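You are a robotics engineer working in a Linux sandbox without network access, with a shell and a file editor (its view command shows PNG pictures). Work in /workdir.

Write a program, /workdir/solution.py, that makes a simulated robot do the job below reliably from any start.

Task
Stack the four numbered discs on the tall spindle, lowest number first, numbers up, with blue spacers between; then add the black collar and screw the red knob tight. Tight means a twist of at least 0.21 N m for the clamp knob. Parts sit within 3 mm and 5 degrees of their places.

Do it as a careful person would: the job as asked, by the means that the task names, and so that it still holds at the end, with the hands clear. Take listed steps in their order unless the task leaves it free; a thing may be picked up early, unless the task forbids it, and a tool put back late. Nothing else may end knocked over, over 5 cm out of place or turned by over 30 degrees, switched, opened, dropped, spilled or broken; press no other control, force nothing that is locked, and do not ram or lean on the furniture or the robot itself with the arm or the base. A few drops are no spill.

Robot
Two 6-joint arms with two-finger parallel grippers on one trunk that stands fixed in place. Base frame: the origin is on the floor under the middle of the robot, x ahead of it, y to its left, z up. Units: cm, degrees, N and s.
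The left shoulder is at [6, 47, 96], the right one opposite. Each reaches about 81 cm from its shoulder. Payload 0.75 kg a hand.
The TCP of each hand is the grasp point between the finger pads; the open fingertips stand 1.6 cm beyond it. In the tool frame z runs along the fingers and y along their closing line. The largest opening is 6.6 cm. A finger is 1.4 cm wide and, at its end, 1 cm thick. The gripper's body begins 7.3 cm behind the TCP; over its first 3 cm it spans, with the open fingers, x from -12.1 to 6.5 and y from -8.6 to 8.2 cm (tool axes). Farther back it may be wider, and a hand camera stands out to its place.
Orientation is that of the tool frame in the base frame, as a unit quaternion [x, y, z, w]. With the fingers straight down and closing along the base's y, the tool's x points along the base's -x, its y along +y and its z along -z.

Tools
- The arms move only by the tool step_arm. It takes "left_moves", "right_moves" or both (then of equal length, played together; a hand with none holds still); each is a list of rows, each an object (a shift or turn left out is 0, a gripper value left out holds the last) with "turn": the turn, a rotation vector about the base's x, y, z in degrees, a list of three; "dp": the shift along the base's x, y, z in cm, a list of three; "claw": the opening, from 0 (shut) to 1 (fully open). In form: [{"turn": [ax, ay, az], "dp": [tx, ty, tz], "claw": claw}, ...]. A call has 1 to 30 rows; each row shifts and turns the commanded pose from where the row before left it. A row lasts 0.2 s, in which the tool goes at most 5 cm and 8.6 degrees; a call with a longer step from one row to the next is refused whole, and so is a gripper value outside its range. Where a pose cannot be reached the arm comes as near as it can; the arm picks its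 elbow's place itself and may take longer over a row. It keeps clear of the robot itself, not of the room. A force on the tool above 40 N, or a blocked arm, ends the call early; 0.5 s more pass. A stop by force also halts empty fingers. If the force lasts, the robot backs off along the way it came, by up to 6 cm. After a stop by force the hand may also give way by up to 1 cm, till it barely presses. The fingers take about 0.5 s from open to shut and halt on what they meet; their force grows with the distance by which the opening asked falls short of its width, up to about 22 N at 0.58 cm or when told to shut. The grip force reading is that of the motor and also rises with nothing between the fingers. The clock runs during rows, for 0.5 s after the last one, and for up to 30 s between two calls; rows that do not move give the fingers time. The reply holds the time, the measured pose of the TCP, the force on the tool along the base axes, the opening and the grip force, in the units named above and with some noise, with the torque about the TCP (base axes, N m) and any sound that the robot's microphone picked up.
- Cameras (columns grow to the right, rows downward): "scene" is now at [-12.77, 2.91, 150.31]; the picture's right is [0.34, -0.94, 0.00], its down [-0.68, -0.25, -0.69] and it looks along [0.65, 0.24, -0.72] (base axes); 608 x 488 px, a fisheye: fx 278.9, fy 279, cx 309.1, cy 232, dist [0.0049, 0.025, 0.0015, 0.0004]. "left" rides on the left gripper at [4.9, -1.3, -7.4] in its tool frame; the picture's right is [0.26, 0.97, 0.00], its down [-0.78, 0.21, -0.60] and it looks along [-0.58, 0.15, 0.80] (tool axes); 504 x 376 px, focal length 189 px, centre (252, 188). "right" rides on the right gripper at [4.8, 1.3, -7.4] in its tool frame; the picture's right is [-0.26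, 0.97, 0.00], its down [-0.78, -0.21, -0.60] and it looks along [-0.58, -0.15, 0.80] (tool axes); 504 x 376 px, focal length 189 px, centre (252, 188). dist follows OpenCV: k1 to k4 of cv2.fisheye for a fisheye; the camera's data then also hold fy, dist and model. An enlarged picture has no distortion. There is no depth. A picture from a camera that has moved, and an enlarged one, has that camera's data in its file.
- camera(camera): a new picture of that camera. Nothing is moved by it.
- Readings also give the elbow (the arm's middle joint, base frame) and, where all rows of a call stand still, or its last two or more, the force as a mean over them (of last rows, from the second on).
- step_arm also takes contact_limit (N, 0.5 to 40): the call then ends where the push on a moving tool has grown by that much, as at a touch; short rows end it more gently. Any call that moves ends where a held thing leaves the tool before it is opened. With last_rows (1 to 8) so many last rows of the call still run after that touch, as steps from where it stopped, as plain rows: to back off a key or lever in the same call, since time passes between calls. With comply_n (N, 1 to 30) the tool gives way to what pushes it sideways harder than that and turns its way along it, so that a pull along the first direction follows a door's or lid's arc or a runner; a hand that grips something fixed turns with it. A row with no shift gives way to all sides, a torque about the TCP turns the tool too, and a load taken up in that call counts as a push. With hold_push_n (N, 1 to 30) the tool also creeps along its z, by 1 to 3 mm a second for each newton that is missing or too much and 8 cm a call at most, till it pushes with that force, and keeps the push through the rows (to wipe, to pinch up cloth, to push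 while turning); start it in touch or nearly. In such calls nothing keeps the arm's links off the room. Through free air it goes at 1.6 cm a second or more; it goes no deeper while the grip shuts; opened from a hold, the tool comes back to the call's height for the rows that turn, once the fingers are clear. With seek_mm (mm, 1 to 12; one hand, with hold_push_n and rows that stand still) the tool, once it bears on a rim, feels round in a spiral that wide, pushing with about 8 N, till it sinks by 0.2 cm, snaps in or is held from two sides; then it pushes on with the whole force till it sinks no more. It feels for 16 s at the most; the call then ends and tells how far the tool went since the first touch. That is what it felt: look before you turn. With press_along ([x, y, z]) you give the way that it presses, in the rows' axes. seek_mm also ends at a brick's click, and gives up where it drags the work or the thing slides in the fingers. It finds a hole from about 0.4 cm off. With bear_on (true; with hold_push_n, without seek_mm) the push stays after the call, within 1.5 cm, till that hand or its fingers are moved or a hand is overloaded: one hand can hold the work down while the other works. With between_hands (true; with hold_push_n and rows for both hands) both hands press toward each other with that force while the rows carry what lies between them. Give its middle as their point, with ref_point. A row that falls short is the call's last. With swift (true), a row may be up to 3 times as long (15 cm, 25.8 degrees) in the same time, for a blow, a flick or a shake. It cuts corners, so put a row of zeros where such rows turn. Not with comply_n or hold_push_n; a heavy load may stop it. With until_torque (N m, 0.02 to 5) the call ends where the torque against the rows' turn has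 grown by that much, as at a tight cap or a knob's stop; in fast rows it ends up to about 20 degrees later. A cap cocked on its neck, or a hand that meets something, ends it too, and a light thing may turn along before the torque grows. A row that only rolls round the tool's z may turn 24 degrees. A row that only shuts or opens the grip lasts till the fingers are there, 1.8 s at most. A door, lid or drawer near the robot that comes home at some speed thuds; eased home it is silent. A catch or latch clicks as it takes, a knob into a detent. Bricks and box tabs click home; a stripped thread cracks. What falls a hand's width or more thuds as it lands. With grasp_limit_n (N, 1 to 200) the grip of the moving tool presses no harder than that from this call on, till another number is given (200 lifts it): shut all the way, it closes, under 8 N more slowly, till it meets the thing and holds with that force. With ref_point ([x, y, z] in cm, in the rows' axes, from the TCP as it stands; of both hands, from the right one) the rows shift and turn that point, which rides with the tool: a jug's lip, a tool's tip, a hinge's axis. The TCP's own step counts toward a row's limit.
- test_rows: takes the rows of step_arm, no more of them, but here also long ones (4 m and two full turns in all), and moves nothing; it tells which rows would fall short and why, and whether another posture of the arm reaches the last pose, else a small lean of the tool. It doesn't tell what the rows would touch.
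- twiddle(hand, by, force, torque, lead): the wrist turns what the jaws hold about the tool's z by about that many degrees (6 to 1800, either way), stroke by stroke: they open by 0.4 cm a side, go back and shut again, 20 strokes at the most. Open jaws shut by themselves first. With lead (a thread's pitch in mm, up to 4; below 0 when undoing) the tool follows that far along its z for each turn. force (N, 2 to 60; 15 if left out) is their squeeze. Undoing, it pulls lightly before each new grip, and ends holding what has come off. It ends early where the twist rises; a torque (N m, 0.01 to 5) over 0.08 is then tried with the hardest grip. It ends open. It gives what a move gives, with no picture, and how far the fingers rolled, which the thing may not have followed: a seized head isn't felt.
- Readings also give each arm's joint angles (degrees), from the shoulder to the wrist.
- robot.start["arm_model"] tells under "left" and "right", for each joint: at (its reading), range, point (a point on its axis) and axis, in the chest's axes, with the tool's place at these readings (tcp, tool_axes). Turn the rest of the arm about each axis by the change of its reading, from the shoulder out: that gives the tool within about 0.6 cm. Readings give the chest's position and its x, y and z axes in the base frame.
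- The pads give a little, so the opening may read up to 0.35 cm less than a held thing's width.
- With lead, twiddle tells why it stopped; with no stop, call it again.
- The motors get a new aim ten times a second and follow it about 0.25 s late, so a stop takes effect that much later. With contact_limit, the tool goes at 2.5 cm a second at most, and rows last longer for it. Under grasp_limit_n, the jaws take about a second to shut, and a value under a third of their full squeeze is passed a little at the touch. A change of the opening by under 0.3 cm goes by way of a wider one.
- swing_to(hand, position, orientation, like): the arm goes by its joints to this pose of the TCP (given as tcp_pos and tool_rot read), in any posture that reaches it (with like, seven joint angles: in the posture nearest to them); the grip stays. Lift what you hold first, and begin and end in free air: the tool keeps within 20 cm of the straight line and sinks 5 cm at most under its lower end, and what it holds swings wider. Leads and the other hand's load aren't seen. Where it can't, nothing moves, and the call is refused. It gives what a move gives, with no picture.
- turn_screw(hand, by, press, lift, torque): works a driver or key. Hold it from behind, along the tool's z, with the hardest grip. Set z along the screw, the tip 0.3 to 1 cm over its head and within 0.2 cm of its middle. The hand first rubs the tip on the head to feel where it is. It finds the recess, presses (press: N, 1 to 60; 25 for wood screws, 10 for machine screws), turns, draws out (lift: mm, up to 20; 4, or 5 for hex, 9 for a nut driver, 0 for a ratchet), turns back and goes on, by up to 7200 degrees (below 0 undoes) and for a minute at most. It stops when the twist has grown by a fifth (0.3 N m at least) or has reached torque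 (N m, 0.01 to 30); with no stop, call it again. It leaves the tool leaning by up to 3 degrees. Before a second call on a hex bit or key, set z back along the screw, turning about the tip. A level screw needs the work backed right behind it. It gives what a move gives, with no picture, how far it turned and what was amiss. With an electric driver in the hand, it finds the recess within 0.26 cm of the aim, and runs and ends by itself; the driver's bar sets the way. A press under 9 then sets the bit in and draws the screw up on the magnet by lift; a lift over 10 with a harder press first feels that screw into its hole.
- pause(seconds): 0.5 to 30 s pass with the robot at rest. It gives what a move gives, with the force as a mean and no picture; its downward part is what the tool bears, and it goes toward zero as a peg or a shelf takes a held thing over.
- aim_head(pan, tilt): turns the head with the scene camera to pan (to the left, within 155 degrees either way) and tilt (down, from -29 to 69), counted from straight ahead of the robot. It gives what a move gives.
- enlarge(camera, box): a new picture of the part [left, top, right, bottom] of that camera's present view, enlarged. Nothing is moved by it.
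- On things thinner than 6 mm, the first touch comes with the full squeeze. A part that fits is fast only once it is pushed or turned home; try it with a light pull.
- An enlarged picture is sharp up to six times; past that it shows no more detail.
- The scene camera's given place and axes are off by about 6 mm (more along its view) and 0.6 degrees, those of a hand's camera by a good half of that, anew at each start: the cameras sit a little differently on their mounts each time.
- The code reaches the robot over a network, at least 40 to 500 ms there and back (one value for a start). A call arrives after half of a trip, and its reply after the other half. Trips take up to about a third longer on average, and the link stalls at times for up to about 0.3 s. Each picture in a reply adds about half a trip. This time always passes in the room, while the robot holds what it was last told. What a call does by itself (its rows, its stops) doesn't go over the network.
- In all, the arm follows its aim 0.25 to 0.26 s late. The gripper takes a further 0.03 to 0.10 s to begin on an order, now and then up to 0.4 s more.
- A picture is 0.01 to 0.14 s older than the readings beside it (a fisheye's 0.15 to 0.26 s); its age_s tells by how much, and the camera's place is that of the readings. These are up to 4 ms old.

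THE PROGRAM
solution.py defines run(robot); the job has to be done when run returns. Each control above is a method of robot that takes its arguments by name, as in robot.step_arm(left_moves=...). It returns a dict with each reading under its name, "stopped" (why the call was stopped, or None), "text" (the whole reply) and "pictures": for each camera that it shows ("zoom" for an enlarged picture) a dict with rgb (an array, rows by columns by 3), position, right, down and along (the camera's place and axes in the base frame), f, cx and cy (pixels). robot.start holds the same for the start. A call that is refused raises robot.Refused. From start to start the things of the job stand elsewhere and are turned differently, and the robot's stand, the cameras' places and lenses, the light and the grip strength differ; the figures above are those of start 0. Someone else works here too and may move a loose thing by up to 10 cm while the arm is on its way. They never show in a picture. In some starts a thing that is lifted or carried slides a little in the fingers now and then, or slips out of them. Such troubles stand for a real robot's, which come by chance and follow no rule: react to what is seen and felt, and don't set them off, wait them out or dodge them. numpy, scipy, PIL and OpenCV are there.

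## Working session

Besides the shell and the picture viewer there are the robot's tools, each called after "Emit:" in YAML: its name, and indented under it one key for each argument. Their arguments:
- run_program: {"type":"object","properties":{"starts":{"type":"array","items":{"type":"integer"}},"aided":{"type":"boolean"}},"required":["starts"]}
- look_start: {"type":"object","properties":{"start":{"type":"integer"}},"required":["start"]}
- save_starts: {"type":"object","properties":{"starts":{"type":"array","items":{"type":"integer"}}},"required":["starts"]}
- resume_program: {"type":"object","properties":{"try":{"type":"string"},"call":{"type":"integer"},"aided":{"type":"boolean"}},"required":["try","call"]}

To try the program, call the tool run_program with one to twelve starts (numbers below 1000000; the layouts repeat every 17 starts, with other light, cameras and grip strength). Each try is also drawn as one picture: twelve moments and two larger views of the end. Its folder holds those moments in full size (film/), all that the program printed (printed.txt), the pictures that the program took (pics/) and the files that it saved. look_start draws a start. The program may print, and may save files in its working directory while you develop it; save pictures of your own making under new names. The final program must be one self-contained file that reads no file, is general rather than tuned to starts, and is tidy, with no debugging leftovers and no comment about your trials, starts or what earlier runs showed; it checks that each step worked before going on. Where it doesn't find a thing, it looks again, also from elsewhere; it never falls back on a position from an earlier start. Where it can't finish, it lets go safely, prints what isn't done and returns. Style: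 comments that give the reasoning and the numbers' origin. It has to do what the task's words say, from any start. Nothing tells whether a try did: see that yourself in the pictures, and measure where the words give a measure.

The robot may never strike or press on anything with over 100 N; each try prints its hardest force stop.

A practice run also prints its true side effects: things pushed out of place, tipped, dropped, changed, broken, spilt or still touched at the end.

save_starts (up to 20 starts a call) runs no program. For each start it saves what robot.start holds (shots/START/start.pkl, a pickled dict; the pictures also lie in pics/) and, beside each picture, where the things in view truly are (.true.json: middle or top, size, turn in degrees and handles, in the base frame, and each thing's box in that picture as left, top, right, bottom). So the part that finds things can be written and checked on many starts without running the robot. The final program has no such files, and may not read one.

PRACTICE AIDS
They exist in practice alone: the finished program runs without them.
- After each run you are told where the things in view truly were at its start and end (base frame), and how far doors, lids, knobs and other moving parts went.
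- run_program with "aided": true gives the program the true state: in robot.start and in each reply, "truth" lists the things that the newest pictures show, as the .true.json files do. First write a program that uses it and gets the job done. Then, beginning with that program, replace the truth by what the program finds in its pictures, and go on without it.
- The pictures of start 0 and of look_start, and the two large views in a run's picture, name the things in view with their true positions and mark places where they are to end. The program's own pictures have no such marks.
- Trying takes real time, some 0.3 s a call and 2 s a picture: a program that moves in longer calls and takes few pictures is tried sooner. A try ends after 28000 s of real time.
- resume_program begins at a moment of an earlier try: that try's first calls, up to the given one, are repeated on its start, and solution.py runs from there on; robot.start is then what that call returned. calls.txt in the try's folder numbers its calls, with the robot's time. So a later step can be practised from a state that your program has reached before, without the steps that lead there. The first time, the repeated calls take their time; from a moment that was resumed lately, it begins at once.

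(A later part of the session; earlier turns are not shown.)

```bash
cd /workdir && ls && ls runs | tail -5 && wc -l src/*.py solution.py
```

```text
__pycache__
an1.pkl
an1.py
an2.py
an3.pkl
an3.py
an4.pkl
an4.py
an4b.pkl
an5.py
an6.py
base_exp.py
build.sh
cal0.py
dev.py
e.py
final.sh
final_v1.py
final_v2.py
kin.py
lib.py
loc.py
mont.py
o1.txt
o2.txt
p1.py
p10.py
p11.py
p12.py
p13.py
p2.py
p3.py
p4.py
p5.py
p6.py
p7.py
p8.py
p9.py
pics
proto_009.py
resume.sh
runs
s1.py
s2.py
shots
solution.py
src
src_proto
start0
steps.py
sub.py
summ.py
t.py
t2.out
t2.py
t3.out
t3.py
t4.py
tab.py
v1.py
v2.py
v3.py
v4.py
v5.py
v6.py
v7.py
035_start149
035_start150
035_start151
035_start152
035_start153
   207 src/a_geom.py
   251 src/b_arm.py
   219 src/c_room.py
   293 src/d_see.py
   195 src/e_find.py
   195 src/f_plan.py
   394 src/g_job.py
    31 src/x0.py
    34 src/x10.py
    22 src/x11.py
    34 src/x3.py
    12 src/x4.py
    56 src/x5.py
     9 src/x6.py
    15 src/x7.py
    14 src/x8.py
     5 src/x9.py
  1736 solution.py
  3722 total
```

```bash
cd /workdir && cat src/a_geom.py src/b_arm.py
```

```text
"""Stack the numbered discs, with spacers between, on the spindle; add the collar and screw the knob tight.

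The bores are only 0.3 mm wider than the rod, while cameras and arms are some degrees off what they read. So the
fixture is found first, and all three cameras and both arms are calibrated against it. Every part is then picked by
sight, measured again in the fingers, felt onto the rod and checked on the stack before the next one is fetched.

Units are cm and degrees, in the robot's base frame unless it says otherwise.
"""
import collections
import contextlib
import copy
import functools
import itertools

import cv2
import numpy as np
from scipy.linalg import block_diag
from scipy.optimize import least_squares
from scipy.spatial.distance import cdist
from scipy.spatial.transform import Rotation

X, Y, Z = np.eye(3)
RANDOM = np.random.default_rng(0)


class Trouble(Exception):
    """A step did not work; the text says which."""


class Resisted(Trouble):
    """A turn was ended by the torque that it was told to stop at."""


def unit(v):
    v = np.asarray(v, float)
    return v / np.linalg.norm(v, axis=-1, keepdims=True)


def rot(degrees):
    """Matrix (or matrices) of a rotation vector."""
    return Rotation.from_rotvec(degrees, degrees=True).as_matrix()


def rotvec(R):
    return Rotation.from_matrix(R).as_rotvec(degrees=True)


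def heading(degrees):
    return np.array([np.cos(np.radians(degrees)), np.sin(np.radians(degrees)), 0.0])


def frame(z, y):
    """Tool axes from the fingers' direction and the closing line."""
    z = unit(z)
    x = unit(np.cross(y, z))
    return np.column_stack([x, np.cross(z, x), z])


def segment(a, b, n):
    """Points and tangents of a straight edge."""
    return np.linspace(a, b, n), np.tile(unit(np.subtract(b, a)), (n, 1))


def circle(centre, axis, radius, n=60):
    """Points and tangents of a circular edge, anticlockwise about its axis."""
    u = unit(np.cross(axis, [0.6, 0.7, 0.1]))
    a = np.linspace(0, 2 * np.pi, n, endpoint=False)[:, None]
    out = np.cos(a) * u + np.sin(a) * np.cross(axis, u)
    return centre + radius * out, np.cross(axis, out)


def join(*edges):
    return tuple(np.concatenate(part) for part in zip(*edges))


def sample(image, uv):
    """Picture values at any array of places; NaN outside the picture."""
    n = uv.size // 2
    places = np.zeros((n // 1024 + 1, 1024, 2), np.float32)     # remap takes no rows longer than 32767
    places.reshape(-1, 2)[:n] = np.clip(uv, -9, 9999).reshape(-1, 2)
    out = cv2.remap(image, places, None, cv2.INTER_LINEAR, borderMode=cv2.BORDER_CONSTANT, borderValue=(np.nan,) * 3)
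    return out.reshape(-1, *image.shape[2:])[:n].reshape(uv.shape[:-1] + image.shape[2:])


def grid(*axes):
    return np.stack(np.meshgrid(*axes), -1).reshape(-1, len(axes))


class View:
    """A pinhole picture with its camera's pose (R: columns right, down, along)."""

    def __init__(self, picture):
        self.rgb = np.asarray(picture["rgb"])[..., :3].astype(np.float32)
        self.C = np.array(picture["position"], float)
        self.R = Rotation.from_matrix(np.column_stack([picture[k] for k in ("right", "down", "along")])).as_matrix()
        self.f = picture["f"]
        self.centre = np.array([picture["cx"], picture["cy"]]) - 0.5    # pixel indices count from a pixel's middle
        # The logarithm makes contrast independent of exposure; the offset keeps the grain in black areas down.
        self.tone = self.whole = np.log(cv2.GaussianBlur(self.rgb.mean(2), (0, 0), 0.8) + 20)

    def but(self, **changes):
        other = copy.copy(self)
        other.__dict__.update(changes)
        return other

    def moved(self, by):
        """The same picture, its camera turned about itself (by[:3]) and shifted (by[3:])."""
        return self.but(R=rot(by[:3]) @ self.R, C=self.C + by[3:])

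    def project(self, points):
        q = (points - self.C) @ self.R
        return self.centre + self.f * q[..., :2] / np.maximum(q[..., 2:], 1e-3)

    def ray(self, uv):
        d = (np.asarray(uv, float) - self.centre) / self.f
        return unit(d @ self.R[:, :2].T + self.R[:, 2])

    def hit(self, uv, level, axis=2):
        """Where the rays through uv meet the plane with that coordinate."""
        d = self.ray(uv)
        return self.C + d * ((level - self.C[axis]) / d[..., axis:axis + 1])

    def scale(self, point):
        """Pixels to a centimetre at that point."""
        return self.f / max((point - self.C) @ self.R[:, 2], 3)

    def without(self, bodies):
        """The picture with convex bodies, each given by points on it, blanked out."""
        mask = np.zeros(self.tone.shape, np.uint8)
        for points in bodies:
            points = points[(points - self.C) @ self.R[:, 2] > 0.3]
            if len(points) > 2:
                cv2.fillConvexPoly(mask, cv2.convexHull(np.clip(self.project(points), -3e4, 3e4).astype(np.int32)), 1)
        return self.but(tone=np.where(mask, np.float32(np.nan), self.tone))

    def shows(self, points):
        return np.isfinite(sample(self.tone, self.project(points)))

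    def normals(self, points, tangents):
        """Places of edge points and the unit normals there (to the tangent's right as the picture is seen)."""
        uv = self.project(points)
        t = self.project(points + 0.01 * tangents) - uv
        return uv, t[..., ::-1] * [-1, 1] / (np.linalg.norm(t, axis=-1, keepdims=True) + 1e-9)

    def contrast(self, points, tangents, width):
        """Rise in tone across edges, over that many pixels to each side."""
        uv, n = self.normals(points, tangents)
        return np.nan_to_num(sample(self.tone, uv + width * n) - sample(self.tone, uv - width * n))

    def edges(self, points, tangents, reach, sign=0):
        """The best edge within reach (pixels) across each point: its place, its normal and whether there is one."""
        uv, n = self.normals(points, tangents)
        t = np.arange(-reach - 1.5, reach + 1.6, 0.5)
        line = uv[:, None] + t[:, None] * n[:, None]
        along = n[:, None, ::-1] * [1, -1]
        profile = sum(sample(self.tone, line + k * along) for k in (-1.5, 0, 1.5)) / 3
        slope = profile[:, 4:] - profile[:, :-4]
        sign = np.broadcast_to(sign, len(uv))[:, None]
        slope = np.where(sign == 0, np.abs(slope), slope * sign)
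        peak = (slope[:, 1:-1] >= slope[:, :-2]) & (slope[:, 1:-1] > slope[:, 2:])
        slope = np.nan_to_num(slope)
        # Among clear edges the nearer one wins: strength counts by its root only.
        merit = peak * np.sqrt(np.clip(slope[:, 1:-1], 0, None)) * np.exp(-0.7 * (t[3:-3] / reach) ** 2)
        i, row = merit.argmax(1), np.arange(len(uv))
        a, b, c = slope[row, i], slope[row, i + 1], slope[row, i + 2]
        offset = t[i + 3] + 0.25 * (a - c) / np.minimum(a - 2 * b + c, -1e-9)
        found = (merit.max(1) > 0) & (b > 0.03)
        return uv + np.where(found, offset, 0)[:, None] * n, n, found


def search(scores, spread, tries=3000):
    """Best offset by rounds of random tries, one round a scoring function; spread is the root of their covariance."""
    z = 1.2 * RANDOM.normal(size=(3 * tries, len(spread)))
    for score in scores:
        best = z[np.argsort(0.5 * (z * z).sum(1) - score(z @ spread.T))[:tries // 40]]
        # Differences between good tries are steps of the right size along the right directions.
        a, b, c = best[RANDOM.integers(len(best), size=(3, tries))]
        z = np.vstack([best, a + RANDOM.uniform(0, 0.6, (tries, 1)) * (b - c)])
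    return spread @ best[0]


Fit = collections.namedtuple("Fit", "x covariance hits")


def fit_edges(model, spread, reaches, start=None, noise=0.4):
    """Fit offsets so that modelled edges fall on those in the pictures.

    model(x) lists (view, points, tangents, sign of the contrast or 0). spread is the root of the offsets' covariance.
    The covariance returned is that of the edges alone; hits counts, for each curve, the points that lie on an edge.
    """
    z = np.zeros(len(spread)) if start is None else np.linalg.solve(spread, start)
    for reach in reaches:
        seen = [view.edges(points, tangents, reach, sign) for view, points, tangents, sign in model(spread @ z)]

        def misses(z):
            return [((curve[0].project(curve[1]) - uv) * n).sum(1)[found]
                    for curve, (uv, n, found) in zip(model(spread @ z), seen)]

        def residuals(z):
            r = np.concatenate(misses(z)) / max(noise, reach / 5)
            # Cauchy's loss, so that wrong edges lose their pull; the prior stays quadratic.
            return np.r_[z, np.sign(r) * np.sqrt(np.log1p(r * r))]

        result = least_squares(residuals, z, max_nfev=12)
        z, slopes = result.x, result.jac[len(z):]
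    covariance = spread @ np.linalg.inv(slopes.T @ slopes + 1e-4 * np.eye(len(z))) @ spread.T
    return Fit(spread @ z, covariance, np.array([np.sum(np.abs(m) < 2.5 * noise) for m in misses(z)]))


# ---------------------------------------------------------------- arms

# Link lengths, the upper arm's kink and the joint ranges are those of robot.start["arm_model"]. The ranges are drawn
# in a little, and the elbow stays 9 degrees short of straight, where the arm would lose a direction.
UPPER, KINK, FORE, HAND = 30.585, 11.23, 30.0, 20.0
LOW = np.array([-170, -98, 20, -170, -100, -170])
HIGH = np.array([170, 68, 150, 170, 121, 170])
OPEN = 6.6

# What the readings do not know, with its likely size: the zero of each joint (degrees; the stated 2 to 6 lie mostly in
# the wrist), the camera's place (cm) and turn (degrees) on the tool, and the shift (cm) and tilt (degrees) of the arm's
# base against the table. Camera poses follow this model to within FLEX (turn in degrees, place in cm).
ERRORS = np.array([1, 0.6, 0.6, 3, 2.5, 3] + [0.4] * 3 + [0.35] * 3 + [1.2, 1.0, 0.15] + [0.35] * 2)
FLEX = np.array([0.08] * 3 + [0.04] * 3)


def about(axis, degrees):
    """Rotation about a coordinate axis (quicker than rot)."""
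    c, s = np.cos(np.radians(degrees)), np.sin(np.radians(degrees))
    if axis == "x":
        return np.array([[1, 0, 0], [0, c, -s], [0, s, c]])
    return np.array([[c, 0, s], [0, 1, 0], [-s, 0, c]] if axis == "y" else [[c, -s, 0], [s, c, 0], [0, 0, 1]])


class Link:
    """The robot, with its latest readings."""

    def __init__(self, robot):
        self.robot, self.last = robot, dict(robot.start)

    def call(self, name, **arguments):
        reply = getattr(self.robot, name)(**arguments)
        self.last.update(reply)
        return reply


class Arm:
    """One arm, commanded by true poses. Postures (q) are joint angles as they are read."""

    def __init__(self, link, name):
        self.link, self.name, self.side = link, name, 1 if name == "left" else -1
        self.shoulder = np.array([6.0, 47.0 * self.side, 96.0])
        self.errors = np.zeros(len(ERRORS))
        self.doubt = np.diag(ERRORS ** 2)   # their covariance
        self.sightings = []
        self.aim = self.read()              # the commanded pose, which the robot does not report
        self.way = np.zeros(6)              # which way each joint was last driven
        self.learnt = np.zeros((2, 6))      # lag beyond the friction model, for either way
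        self.held = None                    # the Thing in its fingers
        self.exit = []                      # poses that lead from where it works back into free air
        self.snags = []                     # postures in which the present step has gone wrong

    def read(self):
        last = self.link.last
        return np.array(last[self.name + "_tcp_pos"]), Rotation.from_quat(last[self.name + "_tool_rot"]).as_matrix()

    def true(self, q, errors=None):
        """TCP, tool axes and elbow as they truly lie in that posture."""
        errors = self.errors if errors is None else errors
        p, R, elbow = self.forward(q + errors[:6])
        tilt, base = self.base(errors)
        return base + tilt @ p, tilt @ R, base + tilt @ elbow

    def base(self, errors):
        tilt = about("x", errors[15]) @ about("y", errors[16])
        return tilt, self.shoulder + errors[12:15] - tilt @ self.shoulder

    def pose(self):
        return self.true(self.joints())[:2]

    def width(self):
        return self.link.last[self.name + "_width"]

    def joints(self):
        """Joint angles, refined from the tool's pose, which is reported more finely than they are."""
        coarse = np.delete(self.link.last[self.name + "_joint angles"], 2)
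        fine = [q for q in self.inverse(*self.read()) if np.abs(q - coarse).max() < 1.5]
        return fine[0] if fine else coarse

    def forward(self, q):
        """TCP, tool axes and elbow as the readings would give them."""
        m = -self.side
        base = about("z", m * q[0])
        elbow = self.shoulder + UPPER * (base @ about("y", q[1] + KINK))[:, 2]
        fore = base @ about("y", q[1] + q[2])
        R = fore @ about("z", m * q[3]) @ about("y", q[4]) @ about("z", m * q[5])
        return elbow + FORE * fore[:, 2] + HAND * R[:, 2], R, elbow

    def inverse(self, p, R):
        """Both wrist postures, elbow up, for a pose in the readings' frame."""
        m = -self.side
        w = p - HAND * R[:, 2] - self.shoulder
        d = np.linalg.norm(w)
        if not 5 < d < UPPER + FORE:
            return []
        waist = np.degrees(np.arctan2(w[1], w[0]))
        lift = np.degrees(np.arccos(w[2] / d) - np.arccos((UPPER ** 2 + d * d - FORE ** 2) / (2 * UPPER * d))) - KINK
        bend = np.degrees(np.arccos((d * d - UPPER ** 2 - FORE ** 2) / (2 * UPPER * FORE))) + KINK
        M = (about("z", waist) @ about("y", lift + bend)).T @ R
        a, b, c = np.degrees([np.arctan2(M[1, 2], M[0, 2]), np.arccos(np.clip(M[2, 2], -1, 1)),
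                              np.arctan2(M[2, 1], -M[2, 0])])
        return [(np.array([m * waist, lift, bend, m * a + k, s * b, m * c + k]) + 180) % 360 - 180
                for k, s in ((0, 1), (180, -1))]

    def postures(self, p, R, slack=0):
        """The postures within the joints' ranges for a true pose."""
        tilt, base = self.base(self.errors)
        options = [(q - self.errors[:6] + 180) % 360 - 180 for q in self.inverse((p - base) @ tilt, tilt.T @ R)]
        return [q for q in options if np.all(q > LOW - slack) and np.all(q < HIGH + slack)]

    def line(self, q, p, R, step, slack=0, before=()):
        """Postures along a straight move from q to a true pose, step cm apart; None if the arm cannot follow it."""
        p0, R0, _ = self.true(q)
        turn = rotvec(R @ R0.T)
        n = int(np.ceil(max(np.linalg.norm(p - p0) / step, np.linalg.norm(turn) / (2.5 * step), 1)))
        path = [*before, q]
        for k in range(1, n + 1):
            options = [q for q in self.postures(p0 + (p - p0) * k / n, rot(turn * k / n) @ R0, slack)
                       if np.abs(q - path[-1]).max() < 10 + 10 * step]
            if not options:
                return None
            path.append(options[0])
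        return path

    def camera(self, q, given, errors=None):
        """True place and axes of the hand's camera, from those that the readings give for it in posture q."""
        errors = self.errors if errors is None else errors
        p0, R0, _ = self.forward(q)
        p, R, _ = self.true(q, errors)
        return p + R @ (R0.T @ (given[0] - p0) + errors[6:9]), R @ rot(errors[9:12]) @ R0.T @ given[1]

    def camera_offset(self, q, given, C, R, errors):
        """Turn and shift from a camera pose to that which these errors would give."""
        place, axes = self.camera(q, given, errors)
        return np.r_[rotvec(axes @ R.T), place - C]

    def camera_spread(self, q, given):
        """Root of the covariance of the camera's pose."""
        C, R = self.camera(q, given)
        J = np.column_stack([self.camera_offset(q, given, C, R, self.errors + 0.01 * e) / 0.01
                             for e in np.eye(len(ERRORS))])
        return np.linalg.cholesky(J @ self.doubt @ J.T + 4 * np.diag(FLEX ** 2))

    def calibrate(self, q, given, C, R, covariance):
        """Add a camera pose that was measured against the table, and fit the errors to all of them."""
        self.sightings.append((q, given, C, R, np.linalg.inv(np.linalg.cholesky(covariance + np.diag(FLEX ** 2)))))

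        def residuals(errors):
            r = np.concatenate([weight @ self.camera_offset(*seen, errors) for *seen, weight in self.sightings])
            return np.r_[errors / ERRORS, 2 * np.sign(r) * np.sqrt(np.log1p(r * r / 4))]

        result = least_squares(residuals, self.errors, x_scale=ERRORS)
        self.errors, self.doubt = result.x, np.linalg.inv(result.jac.T @ result.jac)

    def lag(self, q, way):
        """Command minus angle at which each joint just moves that way (0: the middle of its dead band).

        Measured by ramping each joint to and fro. The shoulder's and elbow's friction grows with the weight they
        bear, and nearly cancels their sag on the way down.
        """
        p, R, elbow = self.forward(q)
        reach = np.linalg.norm((p - 0.5 * HAND * R[:, 2] - self.shoulder)[:2])
        minus = np.array([-0.17, -0.45 - 0.042 * reach, -0.87, -0.15, -0.15, -0.2]) + self.learnt[0]
        plus = np.array([0.17, -0.1, 0.15, 0.2, 0.25, 0.2]) + self.learnt[1]
        return (plus + minus) / 2 + way * (plus - minus) / 2

    def learn(self, before, target):
        """Put part of what a joint missed its target by into its lag, unless it had next to nothing to do."""
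        now = self.joints()
        part = 0.35 * min((now[2] - KINK) / 50, 1) ** 2     # near a straight elbow a miss is mostly scatter
        for j in range(6):
            if self.way[j] * (target[j] - before[j]) > 0.15:
                side = int(self.way[j] > 0)
                self.learnt[side, j] = np.clip(self.learnt[side, j] + part * (target[j] - now[j]), -1, 1)

    def play(self, rows, **limits):
        for k in range(0, len(rows), 30):
            self.check(self.link.call("step_arm", **{self.name + "_moves": rows[k:k + 30]}, **limits))

    def check(self, reply):
        """After a stop the command is no longer known; a swing to where the arm stands makes it so again."""
        if reply["stopped"]:
            self.aim = self.read()
            if "force" in reply["stopped"] or "block" in reply["stopped"]:
                self.snags.append(self.joints())
            with contextlib.suppress(self.link.robot.Refused):
                self.swing_to(self.joints())
            kind = Resisted if "torque" in reply["stopped"] else Trouble
            raise kind(f"the {self.name} arm {reply['stopped']}")

    def follow(self, path, **limits):
        """Through postures that lie one row apart, each joint led by its lag."""
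        rows = []
        for a, b in zip(path, path[1:]):
            # A joint with next to nothing to do rests mid-band, where the command's scatter cannot move it.
            self.way = np.sign(b - a) * (np.abs(b - a) * (len(path) - 1) > [0.02, 0.03, 0.04, 0.06, 0.06, 0.15])
            p, R, _ = self.forward(b + self.lag(b, self.way))
            shift, turn = p - self.aim[0], rotvec(R @ self.aim[1].T)
            # Where the shoulder turns about, its lag alone can come to more than a row's 5 cm.
            n = int(max(np.linalg.norm(shift) / 4.9, np.linalg.norm(turn) / 8.5)) + 1
            rows += [{"dp": (shift / n).tolist(), "turn": (turn / n).tolist()}] * n
            self.aim = p, R
        self.play(rows, **limits)

    def glide(self, p, R, step=1.0, free=True):
        """Straight to a true pose at step cm a row. Only moves through free air tell about the joints' lag."""
        path = self.line(self.joints(), p, R, step, slack=4)
        if path is None:
            raise Trouble(f"the {self.name} arm cannot reach that far")
        self.follow(path)
        if free:
            self.learn(path[0], path[-1])

    def settle(self, p, R, within=0.1):
        """Repeat a move until the readings are there; one alone scatters by a millimetre, at full stretch by five."""
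        for allowed in within + 0.1 * np.maximum(np.arange(-2, 8), 0):
            now, axes = self.pose()
            if np.linalg.norm(now - p) < min(allowed, 0.5) and np.linalg.norm(rotvec(R @ axes.T)) < 0.3 + 4 * allowed:
                return
            self.glide(p, R)
        raise Trouble(f"something holds the {self.name} hand back")

    def stir(self, p, R, radius):
        """Once round a level circle about a true pose, and back to that."""
        path = [self.joints()]
        for offset in [radius * heading(angle) for angle in range(0, 361, 30)] + [0]:
            path = self.line(path[-1], p + offset, R, 1.0, slack=4, before=path[:-1]) or path
        self.follow(path)

    def leave(self):
        """Back into free air, as far along the way as the arm reaches."""
        while self.exit:
            (p, R), start = self.exit.pop(0), self.pose()[0]
            for share in (1, 0.7, 0.4):
                if self.line(self.joints(), start + share * (p - start), R, 1.0, slack=4):
                    self.glide(start + share * (p - start), R, free=False)
                    break

    def swing_to(self, q):
        way = np.sign(q - self.joints())
        p, R, _ = self.forward(q + self.lag(q, way))
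        reply = self.link.call("swing_to", hand=self.name, position=p.tolist(),
                               orientation=Rotation.from_matrix(R).as_quat().tolist(), like=np.insert(q, 2, 0).tolist())
        self.aim, self.way = (p, R), way
        return reply

    def grip(self, *widths):
        """To an opening, or slowly through several."""
        self.play([{"claw": float(np.clip(width / OPEN, 0, 1))} for width in widths] + [{}])
```

```bash
cd /workdir && cat src/c_room.py
```

```text
# ---------------------------------------------------------------- the bench and what stands on it

# The fixture's dimensions, measured in pictures. Places count from the foot of the spindle, on the table.
TABLE = 80.0
SLOTS, SLOT, TABLE_END = np.arange(-7.48, 13, 5), 0.78, 37.5
PLATE = np.array([3.8, 3.21, 0.6])                 # the spindle's foot: half length, half width, height
POST, POST_TOP, ROD, ROD_TOP = 1.6, 5.5, 0.24, 15.4     # radius and top of the shoulder and of the rod
RACKS = np.array([[x, y, 5.75] for x in (-3.0, 9.0) for y in (13.88, 27.38)])    # the discs' middles
RADIUS = {"disc": 5.25, "spacer": 1.6, "collar": 2.2, "knob": 1.6}
HEIGHT = {"disc": 0.6, "spacer": 1.8, "collar": 1.2, "knob": 2.1}
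COUNTS = {"spacer": 3, "collar": 1, "knob": 1}

# The hand as spheres (x, y, z, radius) in tool axes. A finger's y counts from its pad.
FINGER = np.array([[s * x, r, z, r] for s in (-1, 1) for x, z, r in (
    (0.2, 1.1, 0.5), (0.25, 0.3, 0.55), (0.35, -0.6, 0.65), (0.45, -1.6, 0.8), (0.8, -2.8, 1.1), (1.2, -4.5, 1.6),
    (1.2, -6.2, 1.6))])
BODY = np.array([[x, y, -8.9, 1.7] for x in (-0.9, 0.9) for y in np.linspace(-7.1, 7.1, 9)]            # rail
                + [[-9.3, 0, -10.7, 3.4], [-5, 0, -12.5, 2.2], [5.2, 0, -8.8, 2.3]]                    # housing, camera
                + [[0, 0, z, 3.2] for z in (-12.5, -16, -20)])                                         # wrist
MARGIN = 4.0        # kept in swings, where the arm trails its aim by up to 2 cm


def block(low, high):
    return np.add(low, high) / 2, np.subtract(high, low) / 2, None


def drum(centre, radius, length, axis=2):
    return centre, np.array([radius, length / 2]), axis


def distance(points, solid):
    """From points to a block or drum; negative inside."""
    centre, half, axis = solid
    d = np.abs(points - centre)
    if axis is not None:
        d = np.stack([np.hypot(d[..., axis - 1], d[..., axis - 2]), d[..., axis]], -1)
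    d = d - half
    return np.linalg.norm(np.maximum(d, 0), axis=-1) + np.minimum(d.max(-1), 0)


def hull(solid):
    """Points whose convex hull is the solid."""
    centre, half, axis = solid
    if axis is None:
        return centre + half * grid([-1, 1], [-1, 1], [-1, 1])
    along = np.eye(3)[axis]
    return np.vstack([circle(centre + s * half[1] * along, along, half[0], 20)[0] for s in (-1, 1)])


def spheres(arm, q, width, loaded=True):
    """Spheres that cover the arm in that posture (the fingers' come first), and what it holds."""
    p, R, elbow = arm.true(q)
    finger = FINGER + [0, width / 2, 0, 0]
    hand = np.vstack([finger, finger * [1, -1, 1, 1], BODY] + ([arm.held.balls()] if loaded and arm.held else []))
    links = np.vstack([np.linspace(p - HAND * R[:, 2], elbow, 7)[1:], np.linspace(elbow, arm.shoulder, 7)[1:4]])
    return np.vstack([np.c_[p + hand[:, :3] @ R.T, hand[:, 3]], np.c_[links, np.full(len(links), 3.5)]])


# A straight path through poses, begun in posture q; gap is its least clearance.
Way = collections.namedtuple("Way", "merit gap q poses")


def best(ways):
    return max(filter(None, ways), key=lambda way: way.merit, default=None)


class Thing:
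    def __init__(self, kind, centre, axis=2):
        self.kind, self.centre, self.number = kind, np.array(centre, float), None
        self.axis = axis                            # 0 for a disc that stands on edge in its rack
        self.face = Z if axis else -X               # where the side points that is to end on top
        self.home = self.centre.copy()              # where it was found; for a disc, its rack
        self.place = self.up = None                 # its middle and that side in tool axes, while it is held

    def balls(self):
        """Spheres that cover it while it is held, in tool axes."""
        radius, ball = RADIUS[self.kind], max(HEIGHT[self.kind] / 2, 1)
        return np.insert(circle(self.place, self.up, radius - 0.8 * ball, int(4 * radius))[0], 3, ball, axis=1)

    def pose(self, centre, bearing):
        """The tool's pose that holds it face up with its middle there, turned about the vertical by the bearing."""
        R = about("z", bearing) @ frame(self.up, [0.3, 0.7, 0.6]).T
        return centre - R @ self.place, R

    def reach_down(self, R):
        """How far it reaches below the TCP when held face up; or the fingertips do, if it sits deep between them."""
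        return max(HEIGHT[self.kind] / 2 - (R @ self.place)[2], 0.5 * abs(R[2, 0]) - 1.6 * R[2, 2])

    def solid(self):
        return drum(self.centre, RADIUS[self.kind], HEIGHT[self.kind], self.axis)

    def __str__(self):
        return self.kind if self.number is None else f"{self.kind} {self.number}"


class Room:
    """Where things are, and how the arms get about between them."""

    def __init__(self, link):
        self.link = link
        self.left, self.right = Arm(link, "left"), Arm(link, "right")
        self.foot = None        # of the spindle
        self.loose = []         # things in the racks or on the table
        self.stack = []         # things on the spindle

    def other(self, arm):
        return self.left if arm is self.right else self.right

    def top(self):
        return self.foot[2] + POST_TOP + sum(HEIGHT[thing.kind] for thing in self.stack)

    def racks(self):
        """Each rack is a flange with two walls on it."""
        return [block(place - [half, 4.1, 0], place + [half, 4.1, height])
                for place in self.foot + RACKS * [1, 1, 0] for half, height in ((1.9, 0.4), (1.0, 2.8))]

    def spindle(self):
        return [block(self.foot - PLATE * [1, 1, 0], self.foot + PLATE),
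                drum(self.foot + Z * POST_TOP / 2, POST, POST_TOP), drum(self.foot + Z * ROD_TOP / 2, ROD, ROD_TOP)]

    def things(self, but=None):
        return [thing.solid() for thing in self.loose + self.stack if thing is not but]

    def furniture(self):
        platform = block([-50, -70, 0], [18, 70, 83.3])     # the robot's own
        if self.foot is None:
            return [platform, block([18, -100, 0], [100, 100, 97]), block([62, -100, 0], [100, 100, 200])]
        # Behind the slotted table stand a laptop and a test rig; the rig's button box lies a little nearer.
        return [platform, block(self.foot + [29, -100, 0], self.foot + [100, 100, 100]),
                block(self.foot + [23, -49, 0], self.foot + [40, -35, 7])] + self.racks() + self.spindle()

    def gaps(self, arm, path, width, working=None):
        """The arm's distance from everything else, for each posture of a path.

        When it is working on a thing, that thing does not count, and the fingers may come close to what lies under it.
        """
        balls = np.array([spheres(arm, q, width, not working) for q in path])
        points = balls[..., :3]
        level = min(arm.true(q)[0][2] for q in path) if self.stack else 0
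        under = [thing for thing in self.stack if thing.centre[2] < level and thing is not working]
        floor = np.min([points[..., 2] - TABLE] + [distance(points, thing.solid()) for thing in under], 0)
        if working:     # heights are known best, so a gap to what lies underneath counts threefold
            floor = 3 * floor - 2 * balls[..., 3]
            floor[:, :2 * len(FINGER)] = np.inf
        beside = [thing for thing in self.loose + self.stack if thing not in under + [working]]
        solids = self.furniture() + [thing.solid() for thing in beside]
        other = self.other(arm)
        theirs = spheres(other, other.joints(), other.width(), not working)
        apart = (cdist(points.reshape(-1, 3), theirs[:, :3]) - theirs[:, 3]).min(1).reshape(floor.shape)
        return (np.min([floor, apart] + [distance(points, solid) for solid in solids], 0) - balls[..., 3]).min(1)

    def way(self, arm, poses, width, working):
        """The best Way to go straight through the poses (TCP, axes), or None. A flawless one has a merit of about 2."""
        ways = []
        for q in arm.postures(*poses[0]):
            path = [q]
            for pose in poses[1:]:
                path = path and arm.line(path[-1], *pose, 2.0, before=path[:-1])
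            # With the wrist or the elbow nearly straight, small moves of the tool need large ones of two joints. The
            # elbow scatters by 0.15 degrees when it reads 70, by 0.4 at 39 and by 0.8 at 28.
            elbow, wrist = np.abs(path)[:, [2, 4]].min(0) if path else (0, 0)
            if wrist > 12:
                gap = self.gaps(arm, path, width, working).min()
                merit = min(5 * gap - 1.6, gap, 1.5 + gap / 4, 2.5) - max(35 - wrist, 0) / 20 - max(55 - elbow, 0) / 12
                merit -= 1.5 * sum(np.abs(path - snag).max(1).min() < 15 for snag in arm.snags)
                ways.append(Way(merit - np.abs(q - arm.joints()).sum() / 1000 - abs(q[3]) / 400, gap, q, poses))
        return best(ways)

    def passable(self, arm, a, b):
        """Whether a swing from posture a to b is clear, and one that swing_to accepts."""
        path = np.linspace(a, b, 3 + int(np.abs(b - a).max() / 4))
        tcp = np.array([arm.forward(q)[0] for q in path])
        chord = np.linspace(tcp[0], tcp[-1], 20)
        if cdist(tcp, chord).min(1).max() > 18 or tcp[:, 2].min() < chord[:, 2].min() - 4:
            return False
        gap = self.gaps(arm, path, arm.width())
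        # An end that lies within the margin has to be left briskly.
        ends = [gap[k] - 0.3 + 0.25 * np.linalg.norm(tcp - tcp[k], axis=1) for k in (0, -1)]
        return np.all(gap > np.minimum(MARGIN, np.minimum(*ends)))

    def routes(self, arm, start, goal):
        """Clear routes as lists of postures: the direct one, then by way of one or two raised postures."""
        if self.passable(arm, start, goal):
            yield [goal]
        vias = start + RANDOM.uniform(size=(150, 1)) * (goal - start) + [0, -12, -3, 0, 0, 0]
        vias = np.clip(vias + RANDOM.normal(size=vias.shape) * [12, 12, 15, 20, 20, 20], LOW, HIGH)
        vias = vias[self.gaps(arm, vias, arm.width()) > MARGIN + 1]
        out, back = [], []
        for via in sorted(vias, key=lambda q: np.linalg.norm(q - start) + np.linalg.norm(q - goal)):
            leaves, arrives = self.passable(arm, start, via), self.passable(arm, via, goal)
            if leaves and arrives:
                yield [via, goal]
            out += [via] * int(leaves)
            back += [via] * int(arrives)
        for a, b in itertools.islice(itertools.product(out[:15], back[:15]), 200):
            if self.passable(arm, a, b):
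                yield [a, b, goal]

    def travel(self, arm, goal):
        arm.leave()
        for _ in range(4):
            start = arm.joints()
            for route in self.routes(arm, start, goal):
                try:
                    for q in route:
                        arm.check(arm.swing_to(q))
                    return
                except self.link.robot.Refused:
                    if np.abs(arm.joints() - start).max() > 1:
                        break
        raise Trouble(f"the {arm.name} arm finds no clear way")

    def park(self, arm):
        """Upright beside its shoulder, where it hides nothing from the scene camera."""
        goal = np.array([0.0, -50, 120, 0, 100, 0])
        if np.abs(arm.joints() - goal).max() > 5:
            self.travel(arm, goal)
```

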